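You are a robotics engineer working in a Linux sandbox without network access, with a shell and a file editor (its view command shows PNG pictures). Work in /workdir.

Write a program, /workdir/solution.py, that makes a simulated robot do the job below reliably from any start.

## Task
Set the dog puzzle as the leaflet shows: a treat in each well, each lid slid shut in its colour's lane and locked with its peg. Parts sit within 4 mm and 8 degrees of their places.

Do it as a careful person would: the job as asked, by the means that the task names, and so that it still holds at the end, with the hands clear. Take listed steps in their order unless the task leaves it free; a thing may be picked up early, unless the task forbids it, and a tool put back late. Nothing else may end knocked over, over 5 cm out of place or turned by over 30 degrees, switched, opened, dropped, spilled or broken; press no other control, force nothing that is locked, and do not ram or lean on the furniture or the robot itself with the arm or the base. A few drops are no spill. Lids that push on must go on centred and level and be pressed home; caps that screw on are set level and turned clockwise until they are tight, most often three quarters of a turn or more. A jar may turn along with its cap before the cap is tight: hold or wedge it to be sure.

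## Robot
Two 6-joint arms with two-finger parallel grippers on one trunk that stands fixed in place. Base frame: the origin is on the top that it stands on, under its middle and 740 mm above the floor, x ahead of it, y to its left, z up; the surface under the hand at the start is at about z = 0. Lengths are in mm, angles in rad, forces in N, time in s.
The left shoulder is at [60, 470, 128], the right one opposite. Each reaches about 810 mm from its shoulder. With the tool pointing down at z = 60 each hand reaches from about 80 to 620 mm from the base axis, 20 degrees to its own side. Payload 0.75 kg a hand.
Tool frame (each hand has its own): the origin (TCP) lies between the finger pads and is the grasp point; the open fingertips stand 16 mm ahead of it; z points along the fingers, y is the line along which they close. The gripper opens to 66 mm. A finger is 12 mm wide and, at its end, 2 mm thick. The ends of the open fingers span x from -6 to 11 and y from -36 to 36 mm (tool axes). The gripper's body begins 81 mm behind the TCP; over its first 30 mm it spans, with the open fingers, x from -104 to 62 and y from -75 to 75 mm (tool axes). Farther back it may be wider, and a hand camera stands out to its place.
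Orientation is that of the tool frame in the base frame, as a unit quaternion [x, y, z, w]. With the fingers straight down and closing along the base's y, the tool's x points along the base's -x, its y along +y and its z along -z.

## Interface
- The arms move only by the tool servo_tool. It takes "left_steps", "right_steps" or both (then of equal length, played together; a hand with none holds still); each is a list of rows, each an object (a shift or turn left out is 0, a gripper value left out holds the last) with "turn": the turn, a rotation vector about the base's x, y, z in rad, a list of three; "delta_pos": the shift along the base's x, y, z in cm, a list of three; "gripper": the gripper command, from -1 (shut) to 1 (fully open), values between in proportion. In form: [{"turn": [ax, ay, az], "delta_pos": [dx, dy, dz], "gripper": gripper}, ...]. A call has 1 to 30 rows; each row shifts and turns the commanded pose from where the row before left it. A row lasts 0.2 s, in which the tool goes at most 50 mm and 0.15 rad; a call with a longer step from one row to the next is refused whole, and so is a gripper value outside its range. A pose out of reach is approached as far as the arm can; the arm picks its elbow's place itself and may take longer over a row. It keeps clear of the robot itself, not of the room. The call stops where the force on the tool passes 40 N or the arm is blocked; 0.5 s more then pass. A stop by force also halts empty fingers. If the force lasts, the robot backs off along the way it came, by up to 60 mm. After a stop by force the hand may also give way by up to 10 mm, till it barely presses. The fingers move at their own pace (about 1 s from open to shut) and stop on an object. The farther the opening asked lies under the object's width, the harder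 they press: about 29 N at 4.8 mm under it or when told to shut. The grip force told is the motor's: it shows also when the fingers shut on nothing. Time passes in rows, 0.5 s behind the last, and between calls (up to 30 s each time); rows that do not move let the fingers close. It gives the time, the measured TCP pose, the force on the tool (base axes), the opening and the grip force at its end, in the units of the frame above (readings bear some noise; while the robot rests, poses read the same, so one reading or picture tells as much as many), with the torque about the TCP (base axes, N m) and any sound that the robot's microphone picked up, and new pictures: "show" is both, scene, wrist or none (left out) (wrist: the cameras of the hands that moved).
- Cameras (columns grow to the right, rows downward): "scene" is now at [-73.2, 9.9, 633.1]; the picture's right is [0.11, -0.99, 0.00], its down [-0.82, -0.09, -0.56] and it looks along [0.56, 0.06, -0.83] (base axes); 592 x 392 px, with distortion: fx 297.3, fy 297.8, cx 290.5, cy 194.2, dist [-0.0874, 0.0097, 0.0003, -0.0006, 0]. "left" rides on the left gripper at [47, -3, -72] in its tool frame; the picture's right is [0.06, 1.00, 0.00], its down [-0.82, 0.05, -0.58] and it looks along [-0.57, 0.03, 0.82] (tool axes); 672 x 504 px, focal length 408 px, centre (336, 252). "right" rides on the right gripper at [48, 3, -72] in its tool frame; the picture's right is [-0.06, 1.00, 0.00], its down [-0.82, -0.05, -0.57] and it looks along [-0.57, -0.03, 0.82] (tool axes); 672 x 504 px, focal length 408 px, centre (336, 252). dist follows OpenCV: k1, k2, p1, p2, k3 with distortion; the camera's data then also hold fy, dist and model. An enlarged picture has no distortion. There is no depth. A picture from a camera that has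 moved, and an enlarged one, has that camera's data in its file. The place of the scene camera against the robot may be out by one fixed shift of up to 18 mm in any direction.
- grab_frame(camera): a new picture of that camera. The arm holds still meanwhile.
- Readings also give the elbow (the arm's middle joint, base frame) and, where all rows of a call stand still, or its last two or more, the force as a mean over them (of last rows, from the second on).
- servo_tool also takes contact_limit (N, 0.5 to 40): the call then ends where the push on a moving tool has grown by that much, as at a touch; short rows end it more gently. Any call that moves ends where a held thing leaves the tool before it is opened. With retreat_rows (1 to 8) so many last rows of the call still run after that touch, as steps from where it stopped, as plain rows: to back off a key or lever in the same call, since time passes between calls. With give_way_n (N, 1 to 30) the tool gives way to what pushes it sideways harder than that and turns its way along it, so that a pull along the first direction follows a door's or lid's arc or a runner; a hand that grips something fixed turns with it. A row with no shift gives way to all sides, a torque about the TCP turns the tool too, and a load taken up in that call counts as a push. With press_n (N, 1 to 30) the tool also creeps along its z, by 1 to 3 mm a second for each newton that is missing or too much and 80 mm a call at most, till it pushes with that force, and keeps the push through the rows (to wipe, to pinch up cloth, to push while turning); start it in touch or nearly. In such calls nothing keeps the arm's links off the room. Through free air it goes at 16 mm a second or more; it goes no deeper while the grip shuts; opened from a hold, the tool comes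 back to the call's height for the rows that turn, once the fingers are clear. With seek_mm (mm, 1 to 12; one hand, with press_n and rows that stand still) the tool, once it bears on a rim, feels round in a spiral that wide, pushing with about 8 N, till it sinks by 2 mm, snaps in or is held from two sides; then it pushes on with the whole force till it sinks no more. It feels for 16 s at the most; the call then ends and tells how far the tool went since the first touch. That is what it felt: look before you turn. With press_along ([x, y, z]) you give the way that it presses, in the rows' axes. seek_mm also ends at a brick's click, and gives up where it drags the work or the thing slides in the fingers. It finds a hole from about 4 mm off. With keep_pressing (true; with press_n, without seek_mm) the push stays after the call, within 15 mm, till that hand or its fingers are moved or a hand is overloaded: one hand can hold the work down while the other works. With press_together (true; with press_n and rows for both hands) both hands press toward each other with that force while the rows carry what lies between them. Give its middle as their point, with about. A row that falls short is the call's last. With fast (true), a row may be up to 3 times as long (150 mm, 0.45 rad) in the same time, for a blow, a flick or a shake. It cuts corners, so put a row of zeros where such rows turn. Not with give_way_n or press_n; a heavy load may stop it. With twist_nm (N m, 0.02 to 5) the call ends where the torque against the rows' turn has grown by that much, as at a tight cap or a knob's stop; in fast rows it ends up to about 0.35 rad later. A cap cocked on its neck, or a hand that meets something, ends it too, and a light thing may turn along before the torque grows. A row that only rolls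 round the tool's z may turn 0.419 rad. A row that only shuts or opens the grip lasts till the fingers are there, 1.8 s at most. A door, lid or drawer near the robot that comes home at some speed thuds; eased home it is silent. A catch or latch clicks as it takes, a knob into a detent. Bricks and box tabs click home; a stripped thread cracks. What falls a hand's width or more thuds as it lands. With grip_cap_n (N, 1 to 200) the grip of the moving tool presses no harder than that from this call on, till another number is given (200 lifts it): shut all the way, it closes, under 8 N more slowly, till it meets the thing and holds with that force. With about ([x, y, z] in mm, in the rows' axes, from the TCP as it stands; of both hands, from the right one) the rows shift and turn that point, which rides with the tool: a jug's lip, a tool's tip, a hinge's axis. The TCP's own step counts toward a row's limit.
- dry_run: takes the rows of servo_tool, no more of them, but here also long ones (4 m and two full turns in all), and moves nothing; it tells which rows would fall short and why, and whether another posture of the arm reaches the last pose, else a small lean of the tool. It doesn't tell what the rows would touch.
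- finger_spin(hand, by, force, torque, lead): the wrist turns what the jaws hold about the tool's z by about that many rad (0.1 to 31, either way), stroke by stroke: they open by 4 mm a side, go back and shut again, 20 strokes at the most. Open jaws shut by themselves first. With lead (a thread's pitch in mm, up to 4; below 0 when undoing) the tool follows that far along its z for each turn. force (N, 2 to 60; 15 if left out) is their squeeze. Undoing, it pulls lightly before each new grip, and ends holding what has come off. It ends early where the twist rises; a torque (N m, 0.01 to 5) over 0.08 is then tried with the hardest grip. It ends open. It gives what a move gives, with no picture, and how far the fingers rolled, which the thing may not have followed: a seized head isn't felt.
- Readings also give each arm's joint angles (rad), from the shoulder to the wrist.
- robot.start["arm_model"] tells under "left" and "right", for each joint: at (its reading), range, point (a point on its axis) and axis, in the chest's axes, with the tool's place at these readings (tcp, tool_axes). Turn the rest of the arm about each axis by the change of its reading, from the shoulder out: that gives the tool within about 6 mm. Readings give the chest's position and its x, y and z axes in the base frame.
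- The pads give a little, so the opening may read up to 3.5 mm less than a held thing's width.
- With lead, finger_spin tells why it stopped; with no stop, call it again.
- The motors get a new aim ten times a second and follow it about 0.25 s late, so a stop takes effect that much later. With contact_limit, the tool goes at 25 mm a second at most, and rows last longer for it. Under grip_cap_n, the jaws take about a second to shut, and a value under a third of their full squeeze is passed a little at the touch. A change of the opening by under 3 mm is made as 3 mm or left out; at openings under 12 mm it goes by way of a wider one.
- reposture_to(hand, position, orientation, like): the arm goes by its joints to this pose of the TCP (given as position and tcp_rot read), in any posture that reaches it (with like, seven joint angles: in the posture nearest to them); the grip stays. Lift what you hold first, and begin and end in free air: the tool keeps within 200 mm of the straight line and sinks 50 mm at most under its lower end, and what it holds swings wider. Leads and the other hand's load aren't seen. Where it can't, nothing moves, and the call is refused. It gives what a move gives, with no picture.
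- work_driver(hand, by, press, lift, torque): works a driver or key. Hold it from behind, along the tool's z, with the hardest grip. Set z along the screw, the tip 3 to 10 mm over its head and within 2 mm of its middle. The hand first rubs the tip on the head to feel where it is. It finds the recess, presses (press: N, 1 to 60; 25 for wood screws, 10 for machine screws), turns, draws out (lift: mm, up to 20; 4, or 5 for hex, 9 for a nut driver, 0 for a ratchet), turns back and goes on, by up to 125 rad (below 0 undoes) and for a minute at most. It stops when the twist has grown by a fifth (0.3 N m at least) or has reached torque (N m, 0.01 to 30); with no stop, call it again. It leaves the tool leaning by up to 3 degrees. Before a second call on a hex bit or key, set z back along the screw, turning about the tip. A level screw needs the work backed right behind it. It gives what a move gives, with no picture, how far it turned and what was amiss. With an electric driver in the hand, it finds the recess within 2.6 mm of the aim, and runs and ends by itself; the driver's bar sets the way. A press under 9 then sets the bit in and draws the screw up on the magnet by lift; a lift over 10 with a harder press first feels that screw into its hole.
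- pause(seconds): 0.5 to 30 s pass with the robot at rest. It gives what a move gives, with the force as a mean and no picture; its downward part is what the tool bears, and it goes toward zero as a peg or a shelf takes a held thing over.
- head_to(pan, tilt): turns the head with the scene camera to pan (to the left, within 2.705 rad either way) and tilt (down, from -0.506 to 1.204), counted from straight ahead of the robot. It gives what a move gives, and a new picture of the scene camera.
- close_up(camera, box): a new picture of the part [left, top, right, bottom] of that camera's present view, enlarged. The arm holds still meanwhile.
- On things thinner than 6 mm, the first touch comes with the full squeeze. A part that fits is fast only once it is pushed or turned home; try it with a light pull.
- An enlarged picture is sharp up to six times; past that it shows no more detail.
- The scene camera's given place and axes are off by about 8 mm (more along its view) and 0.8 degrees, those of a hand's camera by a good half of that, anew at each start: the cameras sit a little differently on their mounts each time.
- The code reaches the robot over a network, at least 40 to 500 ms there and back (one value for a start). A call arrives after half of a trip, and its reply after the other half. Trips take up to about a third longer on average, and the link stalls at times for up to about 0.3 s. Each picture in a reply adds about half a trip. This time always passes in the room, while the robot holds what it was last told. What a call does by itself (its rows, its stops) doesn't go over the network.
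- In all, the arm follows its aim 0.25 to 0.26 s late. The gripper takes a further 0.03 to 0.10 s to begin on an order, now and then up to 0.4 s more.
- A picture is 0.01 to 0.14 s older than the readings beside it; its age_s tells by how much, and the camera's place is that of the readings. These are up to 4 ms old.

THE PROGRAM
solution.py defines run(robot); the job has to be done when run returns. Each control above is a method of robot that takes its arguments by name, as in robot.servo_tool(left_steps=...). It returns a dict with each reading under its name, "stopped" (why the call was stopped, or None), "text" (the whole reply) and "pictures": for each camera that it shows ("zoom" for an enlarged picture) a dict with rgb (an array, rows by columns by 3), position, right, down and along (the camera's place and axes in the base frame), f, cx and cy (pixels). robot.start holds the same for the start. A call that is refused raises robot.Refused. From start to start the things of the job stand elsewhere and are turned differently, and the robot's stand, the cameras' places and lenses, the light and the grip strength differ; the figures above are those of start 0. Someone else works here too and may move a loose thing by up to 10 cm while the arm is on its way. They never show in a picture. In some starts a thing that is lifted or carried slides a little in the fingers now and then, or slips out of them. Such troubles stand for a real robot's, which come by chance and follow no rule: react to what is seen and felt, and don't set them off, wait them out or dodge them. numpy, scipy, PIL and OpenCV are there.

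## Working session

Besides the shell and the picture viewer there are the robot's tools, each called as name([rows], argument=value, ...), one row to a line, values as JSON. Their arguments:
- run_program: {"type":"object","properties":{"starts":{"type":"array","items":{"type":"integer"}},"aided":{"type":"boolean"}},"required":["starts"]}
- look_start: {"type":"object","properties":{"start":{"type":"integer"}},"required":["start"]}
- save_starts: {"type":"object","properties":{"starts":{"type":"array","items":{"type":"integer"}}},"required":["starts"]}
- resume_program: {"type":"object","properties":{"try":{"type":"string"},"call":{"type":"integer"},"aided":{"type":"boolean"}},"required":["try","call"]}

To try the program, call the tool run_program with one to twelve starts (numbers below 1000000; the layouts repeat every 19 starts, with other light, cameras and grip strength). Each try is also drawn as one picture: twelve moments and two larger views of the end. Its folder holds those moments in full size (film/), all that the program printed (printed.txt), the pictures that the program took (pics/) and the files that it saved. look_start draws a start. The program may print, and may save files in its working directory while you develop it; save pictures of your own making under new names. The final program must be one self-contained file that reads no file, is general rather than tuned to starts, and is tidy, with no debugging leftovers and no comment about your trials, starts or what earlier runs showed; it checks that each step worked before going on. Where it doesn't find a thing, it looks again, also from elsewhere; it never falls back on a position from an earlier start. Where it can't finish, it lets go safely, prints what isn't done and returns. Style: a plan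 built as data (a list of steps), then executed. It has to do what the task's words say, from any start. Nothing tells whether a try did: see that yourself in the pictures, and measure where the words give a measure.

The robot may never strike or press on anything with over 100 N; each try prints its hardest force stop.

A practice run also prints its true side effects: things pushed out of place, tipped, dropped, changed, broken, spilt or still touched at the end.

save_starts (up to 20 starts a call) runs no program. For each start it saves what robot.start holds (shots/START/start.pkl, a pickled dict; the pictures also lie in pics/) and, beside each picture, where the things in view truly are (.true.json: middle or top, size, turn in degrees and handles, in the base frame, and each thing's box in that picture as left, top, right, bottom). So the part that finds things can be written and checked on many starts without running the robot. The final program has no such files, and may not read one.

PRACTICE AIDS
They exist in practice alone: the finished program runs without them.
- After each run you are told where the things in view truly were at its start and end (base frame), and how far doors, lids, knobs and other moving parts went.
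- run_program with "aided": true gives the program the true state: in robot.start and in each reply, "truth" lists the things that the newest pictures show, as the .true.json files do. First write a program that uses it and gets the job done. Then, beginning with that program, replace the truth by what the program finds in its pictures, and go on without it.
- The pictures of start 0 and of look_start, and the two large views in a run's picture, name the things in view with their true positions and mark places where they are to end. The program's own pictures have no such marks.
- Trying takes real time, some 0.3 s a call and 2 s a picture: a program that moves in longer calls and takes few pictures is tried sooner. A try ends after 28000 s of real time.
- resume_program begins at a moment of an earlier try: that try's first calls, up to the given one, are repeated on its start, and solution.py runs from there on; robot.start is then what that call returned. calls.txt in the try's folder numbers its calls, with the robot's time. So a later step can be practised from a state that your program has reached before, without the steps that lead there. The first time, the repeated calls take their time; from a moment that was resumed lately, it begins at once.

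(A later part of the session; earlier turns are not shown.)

```bash
cd /workdir; cat src/60_world.py
```

```text
# ---------------------------------------------------------------- what is where

HEAD_POSES = [(0.08, 1.06), (0.7, 1.05), (-0.6, 1.05), (0.08, 0.85)]
SEAT_SPREAD = {"treat": spread([0.01, 0.01, 0.1], [4, 4, 0.3]), "lid": spread([0.03, 0.03, 0.05], [2, 5, 1.0]),
               "peg": spread([0.02, 0.02, 0.05], [1, 1, 5], shift(z=DECK_Z - FLOOR_Z))}


@dataclass(eq=False)
class Part:
    """A part is loose at a pose, set at a seat in the board's frame, held, or not found."""
    shape: Shape
    pose: np.ndarray = None
    seat: np.ndarray = None
    arm: Arm = None
    hold: np.ndarray = None     # the pose of the tool that holds it, in the part's frame
    troubles: int = 0           # how often no way to take it was found
    searches: int = 0           # how often it was missed
    place: np.ndarray = None    # where it was last known to be


class World:
    """What the cameras have shown of the table, and the moves that keep clear of it."""

    def __init__(self, robot):
        self.robot = robot
        self.arms = [Arm(robot, side) for side in ("left", "right")]
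        self.parts = [Part(shape) for shape in [TREAT] * 4 + [*LIDS.values(), *PEGS.values()]]
        self.grey = grey_of(robot.start["pictures"]["scene"])
        self.head_error = np.eye(4)
        self.board = self.leaflet = self.dish = None
        self.decoys = []            # places where a closer look did not find what the scene camera had suggested

    def pose_of(self, part):
        return part.pose if part.seat is None else self.board @ part.seat

    def load(self):
        return next((part for part in self.parts if part.arm), None)

    def floor(self, point):
        """The height of what a loose part would rest on at a point."""
        return DECK_Z + 4 if (np.abs(transform(inverse(self.board), point)[:2]) < BOARD_HALF).all() else 0.0

    def solids(self, but=None):
        """All that a hand has to keep clear of."""
        solids = [solid(prism(disc(radius), 0, top, (0, 0)), np.eye(4), 12) for radius, top in ((54, 32), (38, 115), (21, 700))]
        solids += [solid(prism(disc(radius), 0, top, (0, 0)), shift(*arm.kinematics.shoulder[:2]), 5)
                   for arm in self.arms for radius, top in ((110, 20), (72, 185))]
        if self.leaflet is not None:
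            solids.append(solid(LEAFLET, self.leaflet, 14))
        if self.board is not None:
            solids.append(solid(np.minimum(BOARD_CORNERS, [np.inf, np.inf, DECK_Z - 4]), self.board, 2))
            solids += [solid(grid(*box.T), self.board, 1) for box in BOARD.boxes]
        for part in self.parts:
            if part is not but and self.pose_of(part) is not None:
                solids += [solid(piece, self.pose_of(part), 6 if part.seat is None else 2) for piece in part.shape.pieces]
        return solids

    # moves

    def route(self, arm, goal):
        balls, load = hand_balls(WIDE_OPEN), self.load()
        if load and load.arm is arm:
            balls = np.vstack([balls, np.pad(transform(inverse(load.hold), load.shape.corners[::3]), ((0, 0), (0, 1)))])
        return find_route(arm, goal, balls, self.solids())

    def travel(self, arm, goal, opening=None):
        """Takes a hand to a pose in free air, with the other one out of the way."""
        self.park(but=arm)
        arm.follow(arm.route(self.route(arm, goal)), opening)

    def park(self, but=None):
        """Takes the hands out of the way; one that holds a part stays low."""
        for arm in self.arms:
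            home = shift(z=-125 * any(part.arm is arm for part in self.parts)) @ arm.home
            if arm is not but and norm(arm.lack(home)) > 45:
                arm.follow(arm.route(self.route(arm, home)))

    # the scene camera

    def scene(self, head_pose):
        self.park()
        view = View(self.robot.head_to(pan=head_pose[0], tilt=head_pose[1])["pictures"]["scene"], self.grey)
        return view, view.read @ self.head_error

    def enlarged(self, view, camera, points):
        pixels = view.project(transform(inverse(camera), points))
        box = np.r_[np.maximum(pixels.min(0) - 14, 0), np.minimum(pixels.max(0) + 14, view.size)]
        return View(self.robot.close_up(camera="scene", box=box.astype(int).tolist())["pictures"]["zoom"], self.grey)

    def sight_board(self, uncertainty):
        """Finds board and leaflet with the scene camera; gives the camera's read pose and the board's pose before it."""
        for head_pose in HEAD_POSES:
            view, camera = self.scene(head_pose)
            leaflet = spot_leaflet(view, camera)
            if leaflet is not None:
                self.leaflet = leaflet
                view.hide([LEAFLET], inverse(camera) @ leaflet, 1)
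            rough = spot_board(view, camera)
            if rough is None:
                continue
            zoom, fits = self.enlarged(view, camera, transform(rough, BOARD_CORNERS)), []
            for pose in inverse(camera) @ rough @ turn(2, np.array([0, np.pi])):
                prior = Prior(pose, spread([uncertainty * DEG] * 2 + [0.1], [30, 30, 15 * uncertainty]))
                fits.append(fit_board(zoom, prior, pose @ turn(2, np.arange(-8, 9, 2) * DEG), 60))
            fit = max(fits, key=lambda fit: fit.matched)
            if fit.share > 0.3:
                return view.read, fit.pose
        raise Setback("the board is not in sight")

    def find_board(self):
        read, seen = self.sight_board(0.3)
        self.board = levelled(read @ self.head_error @ seen, 0)

    def hide_known(self, view, camera, but=None):
        """Masks the leaflet and the parts whose places are known, as far as they could hide or mimic another."""
        sight = inverse(camera)
        if self.leaflet is not None:
            view.hide([LEAFLET], sight @ self.leaflet, 0)
        for part in self.parts:
            sunk = part.shape is TREAT and part.seat is not None and but and but.shape is not TREAT
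            if part is not but and self.pose_of(part) is not None and not sunk:
                view.hide(part.shape.pieces, sight @ self.pose_of(part), 1 + int(view.focal / 150))

    def doubt(self, shape, pose):
        return sum(0.3 for other, place in self.decoys if other is shape and norm(pose[:2, 3] - place) < 25)

    def spot(self, view, camera, missing, tumbled):
        """Gives the missing parts the best of the patches of their colours."""
        self.hide_known(view, camera)
        for colour in sorted({part.shape.colour for part in missing}):
            while wanted := {part.shape: part for part in missing if part.pose is None and part.shape.colour == colour}:
                options = [(score - self.doubt(shape, pose), pose, part) for shape, part in wanted.items()
                           for score, pose in spot_parts(view, camera, shape, self.floor, tumbled and shape is not TREAT)]
                score, pose, part = max(options, key=first, default=(0, None, None))
                if score < 0.3:
                    break
                part.pose = pose
                view.hide(part.shape.pieces, inverse(camera) @ pose, 1 + int(view.focal / 150))

    def find_parts(self, tumbled):
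        """Looks for all loose parts with the scene camera, turning the head for those that it misses."""
        loose = [part for part in self.parts if part.seat is None and not part.arm]
        for part in loose:
            part.pose = None
        for head_pose in HEAD_POSES:
            if missing := [part for part in loose if part.pose is None]:
                self.spot(*self.scene(head_pose), missing, tumbled)
                tumbled = True
        treats = [part.pose for part in loose if part.shape is TREAT and part.pose is not None]
        if self.dish is None and treats:
            self.dish = np.mean(treats, 0)[:2, 3]

    # the hands' cameras

    def aim_at(self, spot, distance):
        """Takes the hand that suits best to where its camera looks down on a spot; gives that arm, or None."""
        options = []
        for arm in self.arms:
            tools = viewpoints(arm, [spot], distance, self.solids(), 20)
            way = np.abs(arm.joints_for(tools) - arm.joints_for(arm.pose)).max(-1, initial=0)
            costs = posture_cost(arm, tools) + mishap_cost(arm, tools) + 6 * (tools @ arm.eye)[:, 2, 2] + way
            options += [(cost, arm, tool) for cost, tool in zip(costs, tools)]
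        _, arm, tool = min(options, key=first, default=(0, None, None))
        if arm:
            self.travel(arm, tool, WIDE_OPEN)
        return arm

    def search(self, part):
        """Looks for a part from nearer by: over the board first, then all over the table."""
        spots = [transform(self.board, [x, 25, DECK_Z]) for x in (-75, 75)]
        middle = spots[0] if part.place is None else part.place
        spots.sort(key=lambda spot: norm(spot - middle))
        if part.searches < 2:
            spots += sorted(grid([40, 220, 400, 560], np.arange(-450, 451, 180), [0]), key=lambda spot: norm(spot - middle))
        part.searches += 1
        for spot in spots:
            arm = self.aim_at(spot, 200 if spot[2] else 270)
            if arm and self.locate(arm, part, shift(*spot), 130 if spot[2] else 220):
                return
        raise Setback(f"the {part.shape} is nowhere to be seen")

    def inspect(self, part):
        """Takes a close look at a part on the board."""
        spot = transform(self.pose_of(part), part.shape.middle)
        if arm := self.aim_at(spot, 185):
            self.watch_part(arm, part, 100 if part.shape.kind == "lid" else 40)

    def sight_from(self, arm, tool):
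        """The board as a hand that may not be calibrated yet sees it from a pose; None if it does not."""
        self.travel(arm, tool, WIDE_OPEN)
        view, camera = arm.look(), arm.camera
        focus = view.on_level(camera, view.centre - [0, 60], DECK_Z)
        poses = [inverse(camera) @ about(focus, turn(2, yaw * DEG) @ shift(z=z)) @ self.board
                 for yaw, z in grid(np.arange(-15, 16, 3), [-10, 10])]
        expected = inverse(camera) @ self.board
        fit = fit_board(view, Prior(expected, spread(0.1, 20, inverse(expected))), poses, 100)
        return Sighting(arm, arm.kinematics.joints(arm.read), fit) if fit.matched > 130 and fit.share > 0.5 else None

    def calibrate_arms(self):
        """Learns each arm's errors from several views of the board, and the scene camera's from the same board."""
        read, seen = self.sight_board(1.0)
        self.board = board = levelled(read @ seen, 0)
        self.head_error = inverse(read) @ board @ inverse(seen)
        sightings, misfit = [], 0.0
        for arm in self.arms:
            spots = transform(board, [[x, 0, DECK_Z] for x in (-70, 0, 70)])
            own = []
            for tool in far_apart(arm, viewpoints(arm, spots, 240, self.solids(), 40), 7):
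                sighting = self.sight_from(arm, tool)
                errors, pose, worse = calibrate(self.arms, sightings + own + [sighting], board) if sighting else (0, 0, np.inf)
                if worse < misfit + 45:
                    own, misfit, self.board = own + [sighting], worse, pose
                    for each in self.arms:
                        each.errors = errors[each]
                if len(own) == 4:
                    break
            if len(own) < 3:
                raise Setback(f"the {arm.side} hand's views of the board do not agree")
            sightings += own
        read, again = self.sight_board(1.0)
        if norm(difference(levelled(read @ self.head_error @ again, 0), board) * [150, 150, 150, 1, 1, 0]) > 6:
            raise Setback("the board was moved while the arms were measured against it")
        self.head_error = inverse(read) @ self.board @ inverse(again)

    def watch_board(self, arm, view, near):
        """Refits the board in a hand's picture, most exactly about a point of it."""
        sight, bare = inverse(arm.camera), view.hidden.copy()
        for part in self.parts:
            pose = arm.pose @ inverse(part.hold) if part.arm else self.pose_of(part)
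            if pose is not None:
                view.hide(part.shape.pieces, sight @ pose, 4)
        expected = sight @ levelled(self.board, 0)
        covariance = spread([0.003, 0.003, 0.03], [6, 6, 1.5], shift(*near))
        fit, *rivals = (fit_edges(view, BOARD.outline, board_rater, pose, Prior(pose, covariance), (14, 10, 7, 4, 3, 2))
                        for pose in expected @ shift(np.array([0, -75, 75])))
        if fit.share < 0.4 or fit.matched < 40 or fit.matched < max(rival.matched for rival in rivals):
            raise Setback("the board is not where it was")
        self.board, view.board, view.hidden = arm.camera @ fit.pose, fit.pose, bare

    def watch_load(self, part, view):
        """Refits the held part, which may have slid or swung between the fingers."""
        expected, pads = inverse(part.hold @ part.arm.eye), part.hold @ shift(*PAD)
        spin = 3 if 2 < part.shape.symmetry < YAWS else 8
        firm = spread(np.array([0.7, 1.2, 0.7]) * DEG, [1, 0.4, 1], pads) + spread([0, 0, 2 * DEG], 0)
        loose = spread(np.array([1.5, 7, 1.5]) * DEG, [3, 0.6, 3], pads) + spread([0, 0, spin * DEG], 0)
        fits = [fit_part(view, part.shape, [expected], covariance) for covariance in (firm, loose)]
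        if max(fit.share for fit in fits) < 0.8:
            slides = [pads @ shift(x, 0, z) @ turn(1, swing * DEG) @ inverse(pads)
                      for x, z, swing in grid([-4, 0, 4], [-3, 1, 6], [-15, 0, 15])]
            fits += [fit_part(view, part.shape, [expected @ slide], loose) for slide in slides]

        def merit(fit):
            """Only a pose that leaves the part between the fingers counts, and a new one has to be clearly better."""
            pad = transform(inverse(part.arm.eye @ fit.pose), PAD)
            held = (np.abs(pad - part.shape.middle) < part.shape.pieces[-1].max(0) - part.shape.middle + 2).all()
            return held * (fit.share + 0.05 * (fit is fits[0]) + 0.05 * any(fit is near for near in fits[:2]))

        fit = max(fits, key=merit)
        if merit(fit) > 0.55:
            part.hold = inverse(part.arm.eye @ fit.pose)

    def locate(self, arm, part, guess, within):
        """Looks for a part that is not held, that far around a pose; tells whether it is there."""
        view, camera, shape = arm.look(), arm.camera, part.shape
        near = transform(guess, shape.middle)
        on_board, fits = self.floor(near) > 0, []
        if on_board:
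            self.watch_board(arm, view, transform(inverse(self.board), near))
        self.hide_known(view, camera, but=part)
        seats = shape.seats[norm((self.board @ shape.seats)[:, :2, 3] - near[:2]) < within]
        if on_board and len(seats):
            fits.append(fit_part(view, shape, view.board @ seats, SEAT_SPREAD[shape.kind]))
        if not (fits and fits[0].share > 0.7):
            spotted = spot_parts(view, camera, shape, self.floor, True, near, within)[:2]
            for pose in [guess] + [pose for score, pose in spotted if score > 0.3]:
                middle = transform(pose, shape.middle)
                turns, shifts = ([0.15, 0.15, 0.2], [10, 10, 5]) if self.floor(middle) else ([0.005, 0.005, 0.2], [10, 10, 3])
                fits.append(fit_part(view, shape, [inverse(camera) @ pose], spread(turns, shifts, inverse(pose) @ shift(*middle))))
        fit = max(fits, key=lambda fit: fit.matched / (fit.expected + 5))
        part.pose, part.seat = camera @ fit.pose if fit.share > 0.58 else None, None
        return part.pose is not None

    def watch_part(self, arm, part, within):
        """Refits a part near its last pose."""
        last = self.pose_of(part)
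        part.place = last[:3, 3]
        if not self.locate(arm, part, last, within):
            self.decoys.append((part.shape, last[:2, 3]))
            raise Setback(f"the {part.shape} is not where it was")
```

```bash
cd /workdir; cat src/70_job.py
```

```text
# ---------------------------------------------------------------- the job

GRIP_FORCE = {"treat": 5.0, "lid": 200.0, "peg": 200.0}
TRIES = 14
DIRECT_COST = 6.0           # above this, standing a part aside and taking it anew is considered


@dataclass(eq=False)
class Step:
    """One line of the plan: a part is to end at a place in a lane, given in the board's frame."""
    text: str
    action: str
    shape: Shape
    lane: int
    y: float
    z: float
    release_z: float = DECK_Z       # where the fingers let it go
    aim_z: float = DECK_Z + 4.5     # where it is brought exactly over its place
    aim: float = 0.8                # and how exactly
    leeway_x: float = 3.0           # how far off it may end across the lane
    leeway_y: tuple = (-3.5, 3.5)   # and along it
    leeway_tilt: float = 6 * DEG

    @property
    def place(self):
        return shift(LANE_X[self.lane], self.y, self.z)

    def met_by(self, shape, seat):
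        if shape is not self.shape or seat is None:
            return False
        x, y, z = seat[:3, 3] - self.place[:3, 3]
        spin = wrap(heading(seat) * shape.symmetry) / shape.symmetry
        return (abs(x) < self.leeway_x and self.leeway_y[0] < y < self.leeway_y[1] and -6 < z < 4
                and tilt(seat) < self.leeway_tilt and abs(spin) < 7.6 * DEG)


def make_plan():
    """The leaflet's order: all treats, then all lids, then all pegs."""
    plan = [Step(f"put a treat into the {name} lane's well", "set_part", TREAT, lane, WELL_Y, FLOOR_Z,
                 release_z=DECK_Z - 7, aim_z=DECK_Z - 7, aim=1.0, leeway_x=8.0, leeway_y=(-8.0, 8.0),
                 leeway_tilt=15 * DEG)
            for lane, name in COLOUR_NAMES.items()]
    for lane, name in COLOUR_NAMES.items():
        plan += [Step(f"lay the {name} lid into its lane", "set_part", LIDS[lane], lane, LID_LAID_Y, DECK_Z,
                      aim_z=RAIL_Z + 4, leeway_y=(-25.0, 75.0)),
                 Step(f"slide the {name} lid shut", "slide_lid", LIDS[lane], lane, LID_SHUT_Y, DECK_Z)]
    return plan + [Step(f"lock the {name} lid with its peg", "set_part", PEGS[lane], lane, HOLE_Y, FLOOR_Z,
                        release_z=FLOOR_Z + 1) for lane, name in COLOUR_NAMES.items()]


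def nearest_equal(shape, pose):
    """Of the motions that leave a part looking the same, the one nearest to a pose."""
    spins = turn(2, np.linspace(0, 2 * np.pi, 720 if shape.symmetry == YAWS else shape.symmetry, endpoint=False))
    spins = np.concatenate([end @ spins for end in shape.ends])
    return spins[np.einsum("nij,ij->n", spins[:, :3, :3], pose[:3, :3]).argmax()]


class Job(World):
    """Carries out the steps of a plan."""

    def __init__(self, robot, plan):
        super().__init__(robot)
        self.plan = plan

    def prepare(self):
        self.park()
        for arm in self.arms:
            for yaw in (0.5, -0.5, 1.0):
                if arm.find_fingers():
                    break
                self.travel(arm, arm.home @ turn(2, yaw))
        for _ in range(4):
            try:
                self.calibrate_arms()
                return self.find_parts(tumbled=False)
            except Setback as setback:
                print(f"Starting the measurements again: {setback}.")
                for arm in self.arms:
                    arm.errors = np.zeros(18)
                self.head_error = np.eye(4)
        raise Setback("the arms could not be measured against the board")

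    def done(self, step):
        return any(step.met_by(part.shape, part.seat) for part in self.parts)

    def ready(self, step):
        """Whether a step is open and the steps before it in its lane are done."""
        earlier = self.plan[:self.plan.index(step)]
        return not self.done(step) and all(self.done(other) for other in earlier if other.lane == step.lane)

    def settle(self, part):
        """Counts a part that was just seen as set if it is where a step wants it; tells whether it is."""
        seat = inverse(self.board) @ self.pose_of(part)
        if any(step.met_by(part.shape, seat) for step in self.plan):
            part.pose, part.seat = None, seat
        return part.seat is not None

    def execute(self):
        """Always takes the first step that is ready, and ends with a look at all that was set."""
        tries, reviewed = dict.fromkeys(self.plan, 0), False
        while True:
            step = next((step for step in self.plan if self.ready(step) and tries[step] < TRIES), None)
            if step:
                tries[step] += 1
                self.attempt(step.text, getattr(self, step.action), step)
            elif reviewed:
                return
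            reviewed = not step
            if not step or (tries[step] % 5 == 0 and not self.done(step)):
                self.review()

    def attempt(self, text, action, *arguments):
        try:
            action(*arguments)
        except Setback as setback:
            print(f"While trying to {text}: {setback}.")
            for arm in self.arms:
                arm.mishaps.append(arm.pose)
            self.recover()

    def recover(self):
        """Lifts the hands clear, notes a lost load and looks over the table afresh."""
        for _ in range(3):
            try:
                if load := self.load():
                    load.arm.grip(0)
                    if load.arm.opening < load.shape.width - 7:
                        load.arm, load.place = None, load.arm.pose[:3, 3]
                for arm in self.arms:
                    below = transform(arm.pose, PAD)[2] - (45 if load and load.arm is arm else 5)
                    arm.rise(CLEAR_Z - below)
                self.find_board()
                if not self.load():
                    self.find_parts(tumbled=True)
                return
            except Setback as setback:
                print(f"While looking again: {setback}.")

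    def review(self):
        """Checks that the lids and pegs that were set are still in their places."""
        self.empty_hands()
        for part in sorted(self.parts, key=lambda part: part.shape.colour):
            if part.seat is not None and part.shape is not TREAT and not self.load():
                self.attempt(f"check the {part.shape}", self.check, part)

    def check(self, part):
        self.inspect(part)
        return self.settle(part)

    def empty_hands(self):
        for _ in range(3):
            if part := self.load():
                self.attempt(f"put the {part.shape} down", self.stand_aside, part)

    # choosing

    def allowed(self, arm, tool, lift):
        """Near its own body, the robot has the last word on what it can reach."""
        if min(norm(tool[:2, 3]), norm(tool[:2, 3] - arm.kinematics.shoulder[:2])) > 230:
            return True
        self.park(but=arm)
        return arm.reaches(self.route(arm, shift(z=lift) @ tool) + [arm.joints_for(tool)])

    def release_pose(self, step):
        return self.board @ shift(LANE_X[step.lane], step.y, step.release_z)

    def care_cost(self, arm, tools):
        """Setting a part into the board takes an upright hand, a good view of the board and one of the part's side."""
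        end_on = np.exp(-(np.arccos(-(tools[..., :3, :3] @ unit(PAD - arm.eye[:3, 3]))[..., 2]) / (17 * DEG)) ** 2)
        return 6 * lean_of(tools) ** 2 + 1.5 * end_on + blindness(arm, shift(z=15) @ tools, self.board)

    def seat_costs(self, step, solids):
        """By arm, the cost of setting a step's part with each hold."""
        shape, pose = step.shape, self.release_pose(step)
        return {arm: by_heading(hold_costs(arm, shape, pose, solids, 6)
                                + self.care_cost(arm, pose @ holds(GRIP_HEIGHT[shape.kind])))[::YAWS // shape.symmetry].min(0)
                for arm in self.arms}

    def stages(self, part, step, giver):
        """Bare places that suit both the giving arm and the one that is to set the part."""
        solids = self.solids(but=part)
        seats = self.seat_costs(step, solids)
        taker = min(self.arms, key=lambda arm: seats[arm].min())
        spots = grid(np.arange(100, 521, 30), np.arange(-420, 421, 30), [0.0])
        gaps = np.min([(spots @ faces[:, :3].T - faces[:, 3])[:, :16:2].max(1) for faces in solids], 0)
        if self.dish is not None:
            gaps = np.minimum(gaps, norm(spots[:, :2] - self.dish) - 95)
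        costs = sum((norm(spots[:, :2] - arm.kinematics.shoulder[:2]) - 400) ** 2 / 100 for arm in (giver, taker))
        costs += 0.3 * norm(spots - self.release_pose(step)[:3, 3]) - 4 * np.minimum(gaps, 75)
        room = norm(part.shape.corners[:, :2]).max() + 12
        chosen = []
        for spot in spots[gaps > room][np.argsort(costs[gaps > room])]:
            if len(chosen) < 10 and all(norm(spot - other) > 45 for other in chosen):
                chosen.append(spot)
        stages = []
        for spot in chosen:
            tables = {arm: by_heading(hold_costs(arm, part.shape, shift(*spot), solids, 14)) for arm in self.arms}
            onward = np.min([(tables[arm] + seats[arm])[:, on_flats(part.shape)].min(1) for arm in self.arms], 0)
            stages.append(Stage(shift(*spot), tables, onward + 2))
        return stages

    def plan_pick(self, part, step):
        """The best way to take a loose part to its seat or to a place where it can be taken anew."""
        solids, shape, upright = self.solids(but=part), part.shape, tilt(part.pose) < 45 * DEG
        options, picks = holds(GRIP_HEIGHT[shape.kind]), []
        for arm in self.arms:
            for end in shape.ends[:1 if upright else 2]:
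                costs = hold_costs(arm, shape, part.pose @ end, solids, 14, 2.0 * min(part.troubles, 2))
                costs[~on_flats(shape) & upright] = np.inf
                picks.append((costs + 0.8 * (norm(arm.lack(arm.home)) < 45), arm, end))

        def grasps(onward):
            totals = [(costs + onward[arm], arm, end) for costs, arm, end in picks]
            best = [Grasp(costs.flat[index], arm, end, options.reshape(-1, 4, 4)[index])
                    for costs, arm, end in totals for index in np.argsort(costs, axis=None)[:12]]
            return sorted((grasp for grasp in best if np.isfinite(grasp.cost)), key=lambda grasp: grasp.cost)

        onward = self.seat_costs(step, solids)
        if not any(grasp.cost < DIRECT_COST + 1 for grasp in grasps(onward)):
            for stage in self.stages(part, step, min(picks, key=lambda pick: pick[0].min())[1]):
                onward = {arm: np.minimum(onward[arm], (stage.holds[arm] + stage.onward[:, None, None]).min(0))
                          for arm in self.arms}
        for grasp in grasps(onward):
            if self.allowed(grasp.arm, part.pose @ grasp.end @ grasp.hold, lift_over(part.pose)):
                part.pose = part.pose @ grasp.end
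                return grasp.arm, grasp.hold
        part.troubles += 1
        raise Setback(f"no hand can take the {shape} where it lies")

    def choose_part(self, step):
        """The part for a step; of the treats, the handiest loose one."""
        parts = [part for part in self.parts if part.shape is step.shape and part.seat is None]
        if not parts:
            raise Setback(f"no {step.shape} is left")
        part = min(parts, key=lambda part: 300 * part.troubles + (
            2000 * part.searches if part.pose is None else norm(part.pose[:3, 3] - self.board[:3, 3])))
        if part.pose is None:
            self.search(part)
        return part

    # handling

    def set_part(self, step):
        part = self.load()
        if part and part.shape is not step.shape:
            return self.stand_aside(part)
        if not part:
            part = self.choose_part(step)
            if self.floor(transform(part.pose, part.shape.middle)) > 0 and self.check(part):
                return
            self.pick(part, step)
        goals = self.release_pose(step) @ turn(2, np.arange(step.shape.symmetry) * 2 * np.pi / step.shape.symmetry)
        costs = self.costs_as_held(part, goals) + self.care_cost(part.arm, goals @ part.hold)
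        if costs.min() < DIRECT_COST or costs.min() < self.best_stage(part, step)[0]:
            self.insert(part, step, inverse(self.board) @ goals[costs.argmin()])
        else:
            self.stand_aside(part)

    def costs_as_held(self, part, goals):
        return work_cost(part.arm, goals @ part.hold, lift_over(goals[0]), part.arm.opening + 7, self.solids(but=part), 2.0)

    def best_stage(self, part, step):
        """The cost and pose of the best place to stand the held part on its way to a step's seat."""
        options = [(np.inf, None)]
        for stage in self.stages(part, step, part.arm):
            poses = stage.pose @ turn(2, np.arange(YAWS) * 2 * np.pi / YAWS)
            options += zip(self.costs_as_held(part, poses) + np.minimum(stage.onward, 99), poses)
        return min(options, key=first)

    def pick(self, part, step):
        arm, hold = self.plan_pick(part, step)
        for _ in range(4):
            hover, middle = shift(z=lift_over(part.pose)) @ part.pose @ hold, transform(part.pose, part.shape.middle)
            ahead = transform(inverse(hover @ arm.eye), middle)
            looker = self.aim_at(middle, 200) if ahead[1] < -0.5 * ahead[2] else None
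            if not looker:
                self.travel(arm, hover, WIDE_OPEN)
            self.watch_part(looker or arm, part, 45 if part.shape is TREAT else 130)
            hoverer, (arm, hold) = arm, self.plan_pick(part, step)
            change = difference(shift(z=lift_over(part.pose)) @ part.pose @ hold, hover)
            if looker or (arm is hoverer and norm(change[:3]) < 25 * DEG and norm(change[3:]) < 30):
                break
        width, grasp = grip_width(part.shape, hold), part.pose @ hold
        above = transform(part.pose, part.shape.corners)[:, 2].max() + 14 - transform(grasp, PAD)[2]
        self.travel(arm, shift(z=lift_over(part.pose)) @ grasp, WIDE_OPEN)
        arm.glide(shift(z=above) @ grasp, within=(3.0, 5.0), opening=width + 14)
        before = part.pose
        self.watch_part(arm, part, 25)
        change = inverse(before) @ part.pose
        if norm(transform(change, part.shape.middle) - part.shape.middle) > 16:
            raise Setback(f"the {part.shape} has moved")
        part.pose = part.pose @ nearest_equal(part.shape, inverse(change))
        grasp = part.pose @ hold
        arm.glide(shift(z=above - 4) @ grasp, within=(2.0, 6.0))
        if arm.glide(grasp, stride=10.0, within=(1.0, 2.0)) > 5:
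            raise Setback(f"the fingers do not get down round the {part.shape}")
        arm.grip(0, GRIP_FORCE[part.shape.kind])
        if not part.shape.width - 6 < arm.opening < width + 3:
            arm.grip(width + 14)
            raise Setback(f"the fingers did not close on the {part.shape}")
        hold = inverse(part.pose) @ arm.pose
        part.hold = hold @ shift(y=transform(inverse(hold), GRIP_HEIGHT[part.shape.kind] * Z)[1])
        lift, part.arm, part.pose = lift_over(part.pose), arm, None
        arm.rise(lift)
        self.watch_load(part, arm.look())

    def let_go(self, part, pose):
        arm = part.arm
        part.arm, part.pose = None, pose
        arm.grip(arm.opening + 7)
        arm.rise(25)
        arm.rise(25, WIDE_OPEN)

    def insert(self, part, step, seat):
        """Lowers the held part into the board, looking at both on the way, and lets it go there."""
        arm, high = part.arm, step.release_z + lift_over(seat)

        def tool_at(height):
            return self.board @ shift(z=height - step.release_z) @ seat @ part.hold

        def lower(height, **options):
            return arm.glide(tool_at(height), inverse(part.hold)[:3, 3], **options)

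        def watch():
            view = arm.look()
            self.watch_load(part, view)
            self.watch_board(arm, view, seat[:3, 3])
            if np.isinf(self.costs_as_held(part, self.board @ seat[None])[0]):
                raise Setback(f"the {part.shape} cannot be set the way it is held now")

        self.travel(arm, tool_at(high))
        watch()
        lower(high - 5, within=(6.0, 12.0))
        entered = max(step.aim_z - 14.5, step.release_z)
        for _ in range(3):
            lower(LIP_Z + 6, within=(1.5, 3.0))
            watch()
            lower(step.aim_z, stride=8.0, within=(step.aim, 2.0))
            if lower(entered, stride=4.0, within=(np.inf, 1.5)) < 4.5:
                break
            arm.rise(LIP_Z + 16 - (arm.pose @ inverse(part.hold))[2, 3])
        else:
            raise Setback(f"the {part.shape} does not go in")
        if entered > step.release_z:
            left = (arm.pose @ inverse(part.hold) - self.board @ seat)[2, 3]
            arm.glide(shift(z=-left) @ arm.pose, stride=8.0, within=(np.inf, 1.5))
        self.let_go(part, self.board @ shift(z=step.z - step.release_z) @ seat)
        self.watch_part(arm, part, 30)
        if not self.settle(part):
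            raise Setback(f"the {part.shape} does not sit right")

    def stand_aside(self, part):
        """Stands the held part on the table, where a hand can take it in a way that suits its seat."""
        steps = [step for step in self.plan if step.shape is part.shape]
        arm, (cost, pose) = part.arm, self.best_stage(part, min(steps, key=self.done))
        if np.isinf(cost):
            raise Setback(f"there is no room to put the {part.shape} down")
        self.travel(arm, shift(z=lift_over(pose)) @ pose @ part.hold)
        self.watch_load(part, arm.look())
        tip = inverse(part.hold)[:3, 3]
        arm.glide(shift(z=10) @ pose @ part.hold, tip, within=(4.0, 4.0))
        arm.glide(shift(z=-2) @ pose @ part.hold, tip, stride=5.0, within=(np.inf, 2.0))
        self.let_go(part, pose)
        arm.rise(CLEAR_Z + 5 - transform(arm.pose, PAD)[2])

    def slide_lid(self, step):
        """Pushes the lid home by its knob, between open fingers, so that it stays flat in its lane."""
        self.empty_hands()
        lid = next(part for part in self.parts if part.shape is step.shape)
        opening, options = 2 * KNOB_RADIUS + 14, []
        cages = holds(22.0)[np.abs(holds(22.0)[..., 1, 1]) > 0.85]
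        pushes = cages @ shift(y=np.sign(cages[:, 1, 1]) * 7)

        def in_lane(y):
            return self.board @ shift(LANE_X[step.lane], y, DECK_Z)

        for arm in self.arms:
            costs = sum(work_cost(arm, in_lane(y) @ pushes, 30, opening, self.solids(but=lid))
                        for y in (lid.seat[1, 3] - 7, LID_SHUT_Y + 3))
            turning = np.abs(arm.joints_for(in_lane(step.y) @ cages) - arm.joints_for(arm.pose)).max(-1)
            costs += 0.5 * turning + 8 * (1 - np.abs(cages[:, 1, 1]))
            costs += 2 * blindness(arm, shift(z=40) @ in_lane(step.y) @ cages, self.board)
            options.append((costs.min(), arm, costs.argmin()))
        cost, arm, index = min(options, key=first)
        if np.isinf(cost) or self.load():
            raise Setback("no hand can get behind its knob")
        self.travel(arm, shift(z=35) @ in_lane(lid.seat[1, 3]) @ cages[index], WIDE_OPEN)
        self.watch_part(arm, lid, 30)
        if not self.settle(lid):
            raise Setback("it does not lie in its lane")
        start = in_lane(lid.seat[1, 3]) @ cages[index]
        arm.glide(shift(z=20) @ start, within=(3.0, 5.0), opening=opening)
        if arm.glide(start, stride=10.0, within=(2.0, 2.5)) > 6:
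            raise Setback("the fingers do not get down round its knob")
        along = self.board[:3, 1]
        arm.glide(in_lane(LID_SHUT_Y - 8) @ pushes[index], way=along, stride=12.0, within=(2.0, 3.0))
        arm.glide(in_lane(LID_SHUT_Y + 1.5) @ pushes[index], way=along, stride=4.0, within=(np.inf, 2.0))
        lid.seat = shift(LANE_X[step.lane], transform(inverse(self.board), (arm.pose @ inverse(pushes[index]))[:3, 3])[1], DECK_Z)
        arm.grip(opening + 8)
        arm.rise(25)
        arm.rise(20, WIDE_OPEN)
        self.watch_part(arm, lid, 100)
        self.settle(lid)

    def finish(self):
        """Leaves the hands empty and clear."""
        self.empty_hands()
        self.park()


def run(robot):
    job = Job(robot, make_plan())
    for phase in ((job.prepare, job.execute), (job.finish,)):
        try:
            for action in phase:
                action()
        except (Setback, robot.Refused) as trouble:
            print(f"Giving up: {trouble}.")
    left = [step.text for step in job.plan if not job.done(step)]
    print("Not done: " + "; ".join(left) + "." if left else "The puzzle is set.")
```

```bash
cd /workdir; cat dev/hook.py dev/show.sh dev/build.sh dev/sub.py dev/ovl.py dev/t4.py dev/t5.py; cat dev/ov.txt | head -60
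```

```text
# ================= dev hook =================
import pickle as _pk, traceback as _tb, os as _os
CASES = []
LOG, DBG, _S = [], [], {'t': 0, 'truth': {}, 'fits': [], 'n': 0, 'ov': {}}
def dbg(*a): DBG.append('%4d %4.0f ' % (_S['n'], _S['t']) + ' '.join(str(x) for x in a))
def _f(v, d=1): return '(' + ' '.join('%.*f' % (d, x) for x in np.ravel(v)) + ')'
class _Logged:
    def __init__(s, r):
        s._r = r; s.Refused = r.Refused; s.start = r.start; s._log('start', {}, r.start)
    def _log(s, name, k, o):
        o = dict(o); _S['t'] = o.get('t', _S['t']); _S['n'] = len(LOG)
        if o.get('pictures') and 'truth' in o: _S['truth'] = o['truth']
        o['pictures'] = {c: dict(p, rgb=None) for c, p in o.get('pictures', {}).items()}
        LOG.append((name, k, o))
        if name == 'dry_run': dbg('dry', o['text'][:200].replace('\n', ' '))
    def __getattr__(s, name):
        def call(**k):
            if _S['t'] > 2300: raise RuntimeError('dev time cap')
            o = getattr(s._r, name)(**k); s._log(name, k, o); return o
        return call
def _truth(shape, pose):
    key = 'board' if shape is None else 'dog treat' if shape is TREAT else COLOUR_NAMES[shape.colour] + ' sl' if shape.kind == 'lid' else {RED: 'round', BLUE: 'square', YELLOW: 'six', GREEN: 'oval'}[shape.colour]
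    T = [shift(*t['centre'][:2], t['foot_top_z'][0]) @ turn(2, t['yaw'] * DEG) for t in _S['truth'] if key in t['name']]
    return min(T, key=lambda t: norm(t[:3, 3] - pose[:3, 3])) if T else None
def _err(shape, pose):
    if pose is None: return 'None'
    T = _truth(shape, pose); k = shape.symmetry if shape else 1
    return _f(pose[:3, 3]) + ' h%.1f t%.1f' % (heading(pose) / DEG, tilt(pose) / DEG) + ('' if T is None else ' err' + _f((pose - T)[:3, 3]) + '%.1f' % (wrap((heading(pose) - heading(T)) * k) / k / DEG))
def _draw(view, outline, fit, tag):
    im = _S['ov'].get(_S['n'])
    im = np.clip(view.image, 0, 255).astype(np.uint8)[..., ::-1].copy() if im is None else cv2.imdecode(im, 1)
    px = view.project(transform(fit.pose, outline(view, fit.pose)[0]))
    for u, k in zip(px, view.shows(px)):
        if k: cv2.circle(im, tuple(np.rint(u).astype(int).tolist()), 1, (0, 255, 0) if outline == BOARD.outline else (255, 0, 255), -1)
    cv2.putText(im, '%d %s %d/%d' % (_S['n'], tag, fit.matched, fit.expected), (4, 16 if outline == BOARD.outline else 34), 0, 0.55, (255, 255, 255), 2)
    _S['ov'][_S['n']] = cv2.imencode('.jpg', im, [cv2.IMWRITE_JPEG_QUALITY, 88])[1]
def _wrap(owner, name, after=None, before=None):
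    g = globals(); f = g.get(name) if owner is None else getattr(owner, name, None)
    if f is None: return
    def w(*a, **k):
        if before: before(*a, **k)
        r = None
        try:
            r = f(*a, **k); return r
        except Setback as e:
            if not getattr(e, 'seen', 0): e.seen = 1; dbg('SETBACK', name, e)
            raise
        finally:
            try:
                if after: after(r, *a, **k)
            except Exception as e: dbg('hookerr', name, repr(e))
    if owner is None: g[name] = w
    else: setattr(owner, name, w)
def _fs():
    F = _S['fits']; F = F if len(F) < 5 else [F[0], max(F, key=lambda f: f.share)]; s = ' '.join('%d/%d' % (f.matched, f.expected) for f in F); _S['fits'] = []; return s
def _best(r, view, shape, poses, cov):
    _S['fits'].append(r)
    if 'last' not in _S or r.share > _S['last'][2].share: _S['last'] = (view, part_outline(shape), r, str(shape))
    CASES.append(dict(n=_S['n'], shape=str(shape), poses=np.array(poses), cov=cov, board=view.board, hidden=cv2.imencode('.png', view.hidden)[1], pose=r.pose, matched=r.matched, expected=r.expected))
def _part_done(tag):
    if 'last' in _S: _draw(*_S.pop('last'))
    return tag + ' ' + _fs()
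_wrap(None, 'fit_part', _best)
_wrap(None, 'fit_board', lambda r, view, *a, **k: (dbg('fit_board', r.matched, r.expected), _draw(view, BOARD.outline, r, 'board') if r.share > .3 else 0))
_wrap(None, 'fit_fingers', lambda r, *a: dbg('fingers %.2f' % r.share))
_wrap(None, 'fit_edges', lambda r, view, outline, *a: _S.setdefault('bf', []).append(r) if outline == BOARD.outline else 0)
_wrap(None, 'calibrate', lambda r, arms, s, b: dbg('cal', len(s), 'chi %.1f' % r[2], _f(r[0][s[-1].arm][:6]), _err(None, r[1])))
def _wb(r, w, arm, view, *a, **k):
    F = _S['bf']; _draw(view, BOARD.outline, F[0], 'board'); dbg('  board', ' '.join('%d/%d' % (f.matched, f.expected) for f in F), _err(None, w.board))
_wrap(World, 'watch_board', _wb, lambda *a, **k: _S.update(bf=[]))
_wrap(World, 'watch_load', lambda r, w, p, *a, **k: dbg(_part_done('  load'), 'pad', _f(transform(p.hold, PAD)), 'lean %.1f side %.1f' % (np.arctan2(p.hold[2, 0], -p.hold[2, 2]) / DEG, p.hold[2, 1] / DEG), _err(p.shape, p.arm.pose @ inverse(p.hold))))
def _ws(r, w, arm, p, *a, **k):
    s = _part_done('  part')
    if p.pose is None or w.floor(p.pose[:3, 3]) == 0: return dbg(s, _err(p.shape, p.pose))
    B, T, seat = _truth(None, w.board), _truth(p.shape, p.pose), inverse(w.board) @ p.pose
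    dbg(s, 'seat', _f(seat[:3, 3]), 'h%.1f t%.1f' % (heading(seat) / DEG, tilt(seat) / DEG), '' if B is None or T is None else 'true' + _f((inverse(B) @ T)[:3, 3]))
_wrap(World, 'locate', _ws)
def _route(r, arm, goal, balls, solids):
    g = clearances(arm.true_pose(arm.kinematics.joints(np.array([arm.aim, *arm.route(r)])), arm.errors), balls, solids).min(-1)
    if g.min() < min(g[0], g[-1], 12) - 3 or g.min() < -4: dbg('    ROUTE tight', arm.side, len(r), _f([g[0], g.min(), g[-1]]))
_wrap(None, 'find_route', _route)
_wrap(World, 'find_parts', lambda r, w, *a, **k: [dbg('  leaflet', None if w.leaflet is None else _f(w.leaflet[:2, 3], 0))] + [dbg('  found', p.shape, _err(p.shape, p.pose)) for p in w.parts if p.seat is None and not p.arm])
_wrap(World, 'find_board', lambda r, w: dbg('  scene board', _err(None, w.board)))
_wrap(World, 'search', lambda r, w, p: dbg('  search', p.shape, _err(p.shape, p.pose)))
def _gl(r, arm, goal, tip=PAD, *a, **k):
    dbg('    glide', ' '.join(_f(x) for x in _S['tr']).replace('-0.0', '0.0'), 'z%.0f' % transform(goal, tip)[2], 'F' + _f(arm.reply[arm.side + '_contact_force'], 0)); _S['goal'] = None
_wrap(Arm, 'glide', _gl, lambda arm, goal, tip=PAD, *a, **k: _S.update(goal=(goal, tip), tr=[arm.lack(goal, tip)]))
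_wrap(Arm, 'nudge', lambda r, arm, *a, **k: _S['tr'].append(np.r_[arm.lack(*_S['goal']), arm.force[2]]) if _S.get('goal') else 0)
_wrap(Arm, 'grip', lambda r, arm, o, *a: dbg('    grip %.1f -> %.1f' % (o, arm.opening), arm.reply[arm.side + '_gripper_force']))
_wrap(Job, 'plan_pick', lambda r, j, p, s: r and dbg('  plan', r[0].side, 'lean %.0f' % (np.arctan2(r[1][2, 0], -r[1][2, 2]) / DEG), 'span %.0f' % r[0].kinematics.span(p.pose @ r[1])))
for _n in ('set_part', 'slide_lid'): _wrap(Job, _n, None, lambda j, s: dbg('STEP', s.text))
for _n in ('stand_aside', 'recover', 'insert', 'review'): _wrap(Job, _n, None, lambda *a, _n=_n, **k: dbg(' ', _n))
_run = run
def run(robot):
    try:
        _run(_Logged(robot))
    except Exception:
        print('CRASH', _tb.format_exc()); dbg('CRASH', _tb.format_exc())
    finally:
        open('dbg.txt', 'w').write('\n'.join(DBG) + '\n')
        _pk.dump(_S['ov'], open('ov.pkl', 'wb'))
        _pk.dump(CASES, open('cases.pkl', 'wb'))
        _pk.dump(LOG, open('log.pkl', 'wb'))
#!/bin/bash
# show.sh RUN [brief|mid|full] : condensed trace
d=$(ls -d /workdir/runs/$1* | tail -1)
case ${2:-brief} in
 brief) grep -E "STEP|SETBACK|CRASH|Error|seat|ROUTE|stand_aside|review|search|hookerr|File" $d/dbg.txt | sed -E 's/STEP (put a treat into the|lay the|slide the|lock the) ([a-z]+).*/\1 \2/; s/put a treat into the/TREAT/; s/lay the/LAY/; s/slide the/SLIDE/; s/lock the/PEG/; s/ +/ /g';;
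 mid) grep -vE "found|fit_board|leaflet|glide| dry | cal [1-7] " $d/dbg.txt | sed -E 's/ +/ /g';;
 full) sed -E 's/ +/ /g' $d/dbg.txt;;
esac
#!/bin/bash
# build.sh [final]
cd /workdir
if [ "$1" = final ]; then cat src/*.py > solution.py; else cat src/*.py dev/hook.py > solution.py; fi
python -c "import ast;ast.parse(open('/workdir/solution.py').read())" && wc -l solution.py
def sub(f,a,b,n=1):
    f='/workdir/'+f
    s=open(f).read(); assert s.count(a)>=1,(f,a); open(f,'w').write(s.replace(a,b) if n==0 else s.replace(a,b,n))
def between(f,a,z,b):
    """replace from start of a up to (not including) z"""
    f='/workdir/'+f
    s=open(f).read(); i=s.index(a); j=s.index(z,i+1) if z else len(s); open(f,'w').write(s[:i]+b+s[j:])
# ovl.py run cols scale n1 n2 ... -> m.png of overlays (or raw pictures)
import sys,pickle,glob,cv2
from mont import mont
from logs import *
O=pickle.load(open(rundir(sys.argv[1])+'/ov.pkl','rb'));L=None;ims=[]
for a in sys.argv[4:]:
    n=int(a.rstrip('r'))
    if n in O and not a.endswith('r'): ims.append(cv2.imdecode(O[n],1)[...,::-1].copy())
    else:
        L=L or load(sys.argv[1]); ims.append(pic(L,n)['rgb'])
mont(ims,'/workdir/dev/m.png',int(sys.argv[2]),float(sys.argv[3]))
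# zoomed raw crops + labels for cases
import sys
from replay import *
from mont import mont
L,w=setup(sys.argv[1]); ims=[]
PAL=np.array([[128,128,128],[255,0,0],[0,0,255],[255,255,0],[0,200,0],[120,60,20],[230,180,110],[0,0,0],[255,255,255]],np.uint8)
for n in map(int,sys.argv[2:]):
    arm,v=view_at(L,w,n)
    c=(slice(70,310),slice(250,430))
    ims+= [cv2.resize(np.clip(v.image[c]*1.3,0,255).astype(np.uint8),None,fx=2.2,fy=2.2,interpolation=cv2.INTER_CUBIC)]
    ims+= [cv2.resize(PAL[v.labels[c]],None,fx=2.2,fy=2.2,interpolation=cv2.INTER_NEAREST)]
mont(ims,'/workdir/dev/m.png',4,1.0)
# replay fit cases with the current code
import sys,pickle
from replay import *
run=sys.argv[1]
L,w=setup(run); C=pickle.load(open(rundir(run)+'/cases.pkl','rb'))
SH={str(s):s for s in [TREAT,*LIDS.values(),*PEGS.values()]}
if __name__=='__main__':
    cols={}
    for c in C:
        if c['n']>660 or c['matched']<0.8*c['expected'] or c['expected']<40: continue
        arm,v=view_at(L,w,c['n']); s=SH[c['shape']]
        m=cv2.erode(v.mask(s.pieces,c['pose']),np.ones((7,7)))&(cv2.imdecode(c['hidden'],0)==0)
        px=v.image[m>0]
        if len(px)>50: cols.setdefault(s.colour,[]).append(np.median(px/px.sum(1,keepdims=True),0))
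    for k,x in cols.items(): print(k,np.median(x,0),np.std(x,0),len(x))
    arm,v=view_at(L,w,401); px=v.image[v.labels==WOOD]; print('wood',np.median(px/px.sum(1,keepdims=True),0))
== 0 [0.2, -0.1, 128.0] [0.113, 0.974] [-73.2   9.9 633.1] 297.3 (392, 592, 3) 407.5 [325.9, 137.4, 246.7] [331.0, -121.4, 220.9]
    blue sliding lid [135.0, 270.0, 16.0] [50.0, 60.0, 31.0] -102.0 0 [0.0, 31.0]
    dog puzzle board [366.0, -55.0, 21.0] [312.0, 184.0, 42.0] -100.0 0 [0.0, 42.0]
    dog treat [376.0, -308.0, 12.0] [26.0, 26.0, 16.0] -124.0 0 [4.0, 20.0]
    dog treat [343.0, -358.0, 12.0] [26.0, 26.0, 16.0] -124.0 0 [4.0, 20.0]
    dog treat [426.0, -341.0, 12.0] [26.0, 26.0, 16.0] -124.0 0 [4.0, 20.0]
    dog treat [392.0, -391.0, 12.0] [26.0, 26.0, 16.0] -124.0 0 [4.0, 20.0]
    green sliding lid [194.0, 104.0, 16.0] [50.0, 60.0, 31.0] 29.0 0 [0.0, 31.0]
    leaflet [646.0, 12.0, 133.0] [420.0, 193.0, 265.0] -97.0 0 [0.0, 265.0]
    oval peg [386.0, 209.0, 26.0] [31.0, 17.0, 52.0] -101.0 0 [0.0, 52.0]
    red sliding lid [547.0, 329.0, 16.0] [50.0, 60.0, 31.0] 119.0 0 [0.0, 31.0]
    round peg [95.0, -77.0, 26.0] [24.0, 24.0, 52.0] -64.0 0 [0.0, 52.0]
    six-sided peg [135.0, -152.0, 26.0] [23.0, 27.0, 52.0] 75.0 0 [0.0, 52.0]
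    square peg [296.0, 231.0, 26.0] [22.0, 22.0, 52.0] -22.0 0 [0.0, 52.0]
    treat dish [384.0, -349.0, 4.0] [140.0, 140.0, 8.0] -124.0 0 [0.0, 8.0]
    yellow sliding lid [178.0, -65.0, 16.0] [50.0, 60.0, 31.0] -33.0 0 [0.0, 31.0]
== 1 [0.1, 0.0, 128.0] [0.246, 1.143] [-90.4  17.4 619.5] 272.4 (392, 592, 3) 407.5 [298.8, 293.8, 310.2] [394.8, -469.8, 202.3]
    blue sliding lid [384.0, 376.0, 16.0] [50.0, 60.0, 31.0] -124.0 0 [0.0, 31.0]
    dog puzzle board [325.0, 127.0, 21.0] [312.0, 184.0, 42.0] -89.0 0 [0.0, 42.0]
    dog treat [333.0, -144.0, 12.0] [26.0, 26.0, 16.0] -59.0 0 [4.0, 20.0]
    dog treat [364.0, -196.0, 12.0] [26.0, 26.0, 16.0] -59.0 0 [4.0, 20.0]
    dog treat [385.0, -113.0, 12.0] [26.0, 26.0, 16.0] -59.0 0 [4.0, 20.0]
    dog treat [415.0, -165.0, 12.0] [26.0, 26.0, 16.0] -59.0 0 [4.0, 20.0]
    green sliding lid [439.0, 488.0, 16.0] [50.0, 60.0, 31.0] -81.0 0 [0.0, 31.0]
    leaflet [569.0, 204.0, 133.0] [420.0, 193.0, 265.0] -96.0 0 [0.0, 265.0]
    oval peg [217.0, 528.0, 26.0] [31.0, 17.0, 52.0] 107.0 0 [0.0, 52.0]
    red sliding lid [207.0, 349.0, 16.0] [50.0, 60.0, 31.0] 61.0 0 [0.0, 31.0]
    round peg [148.0, -213.0, 26.0] [24.0, 24.0, 52.0] 40.0 0 [0.0, 52.0]
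    six-sided peg [436.0, -288.0, 26.0] [23.0, 27.0, 52.0] 102.0 0 [0.0, 52.0]
    square peg [311.0, 399.0, 26.0] [22.0, 22.0, 52.0] 78.0 0 [0.0, 52.0]
    treat dish [374.0, -155.0, 4.0] [140.0, 140.0, 8.0] -59.0 0 [0.0, 8.0]
    yellow sliding lid [133.0, 172.0, 16.0] [50.0, 60.0, 31.0] 20.0 0 [0.0, 31.0]
== 2 [0.1, -0.0, 128.0] [0.113, 0.967] [-72.7   9.9 633.7] 284.8 (392, 592, 3) 407.5 [413.3, 295.7, 222.6] [274.7, -85.8, 277.3]
    blue sliding lid [568.0, 229.0, 16.0] [50.0, 60.0, 31.0] -64.0 0 [0.0, 31.0]
    dog puzzle board [251.0, -2.0, 21.0] [312.0, 184.0, 42.0] -15.0 0 [0.0, 42.0]
    dog treat [377.0, -257.0, 12.0] [26.0, 26.0, 16.0] -97.0 0 [4.0, 20.0]
    dog treat [370.0, -317.0, 12.0] [26.0, 26.0, 16.0] -97.0 0 [4.0, 20.0]
    dog treat [437.0, -264.0, 12.0] [26.0, 26.0, 16.0] -97.0 0 [4.0, 20.0]
    dog treat [430.0, -324.0, 12.0] [26.0, 26.0, 16.0] -97.0 0 [4.0, 20.0]
    green sliding lid [375.0, 186.0, 16.0] [50.0, 60.0, 31.0] 24.0 0 [0.0, 31.0]
    leaflet [637.0, -56.0, 133.0] [420.0, 193.0, 265.0] -100.0 0 [0.0, 265.0]
    oval peg [444.0, 243.0, 26.0] [31.0, 17.0, 52.0] -144.0 0 [0.0, 52.0]
    red sliding lid [303.0, 280.0, 16.0] [50.0, 60.0, 31.0] -100.0 0 [0.0, 31.0]
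    round peg [160.0, -174.0, 26.0] [24.0, 24.0, 52.0] 167.0 0 [0.0, 52.0]
    six-sided peg [298.0, -176.0, 26.0] [23.0, 27.0, 52.0] -93.0 0 [0.0, 52.0]
    square peg [334.0, 350.0, 26.0] [22.0, 22.0, 52.0] -115.0 0 [0.0, 52.0]
    treat dish [403.0, -291.0, 4.0] [140.0, 140.0, 8.0] -97.0 0 [0.0, 8.0]
    yellow sliding lid [137.0, 274.0, 16.0] [50.0, 60.0, 31.0] -4.0 0 [0.0, 31.0]
== 3 [0.1, 0.2, 128.1] [0.175, 1.134] [-88.4  12.6 620.2] 297.8 (392, 592, 3) 407.5 [320.4, 147.4, 220.9] [326.4, -132.0, 220.7]
    blue sliding lid [291.0, 490.0, 16.0] [50.0, 60.0, 31.0] 17.0 0 [0.0, 31.0]
    dog puzzle board [348.0, 52.0, 21.0] [312.0, 184.0, 42.0] -87.0 0 [0.0, 42.0]
    dog treat [326.0, -209.0, 12.0] [26.0, 26.0, 16.0] -74.0 0 [4.0, 20.0]
    dog treat [342.0, -266.0, 12.0] [26.0, 26.0, 16.0] -74.0 0 [4.0, 20.0]
    dog treat [383.0, -192.0, 12.0] [26.0, 26.0, 16.0] -74.0 0 [4.0, 20.0]
    dog treat [400.0, -250.0, 12.0] [26.0, 26.0, 16.0] -74.0 0 [4.0, 20.0]
    green sliding lid [173.0, 270.0, 16.0] [50.0, 60.0, 31.0] -108.0 0 [0.0, 31.0]
    leaflet [650.0, -13.0, 133.0] [420.0, 193.0, 265.0] -94.0 0 [0.0, 265.0]
    oval peg [177.0, -1.0, 26.0] [31.0, 17.0, 52.0] 75.0 0 [0.0, 52.0]
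    red sliding lid [508.0, 308.0, 16.0] [50.0, 60.0, 31.0] 82.0 0 [0.0, 31.0]
    round peg [188.0, -115.0, 26.0] [24.0, 24.0, 52.0] 54.0 0 [0.0, 52.0]
```

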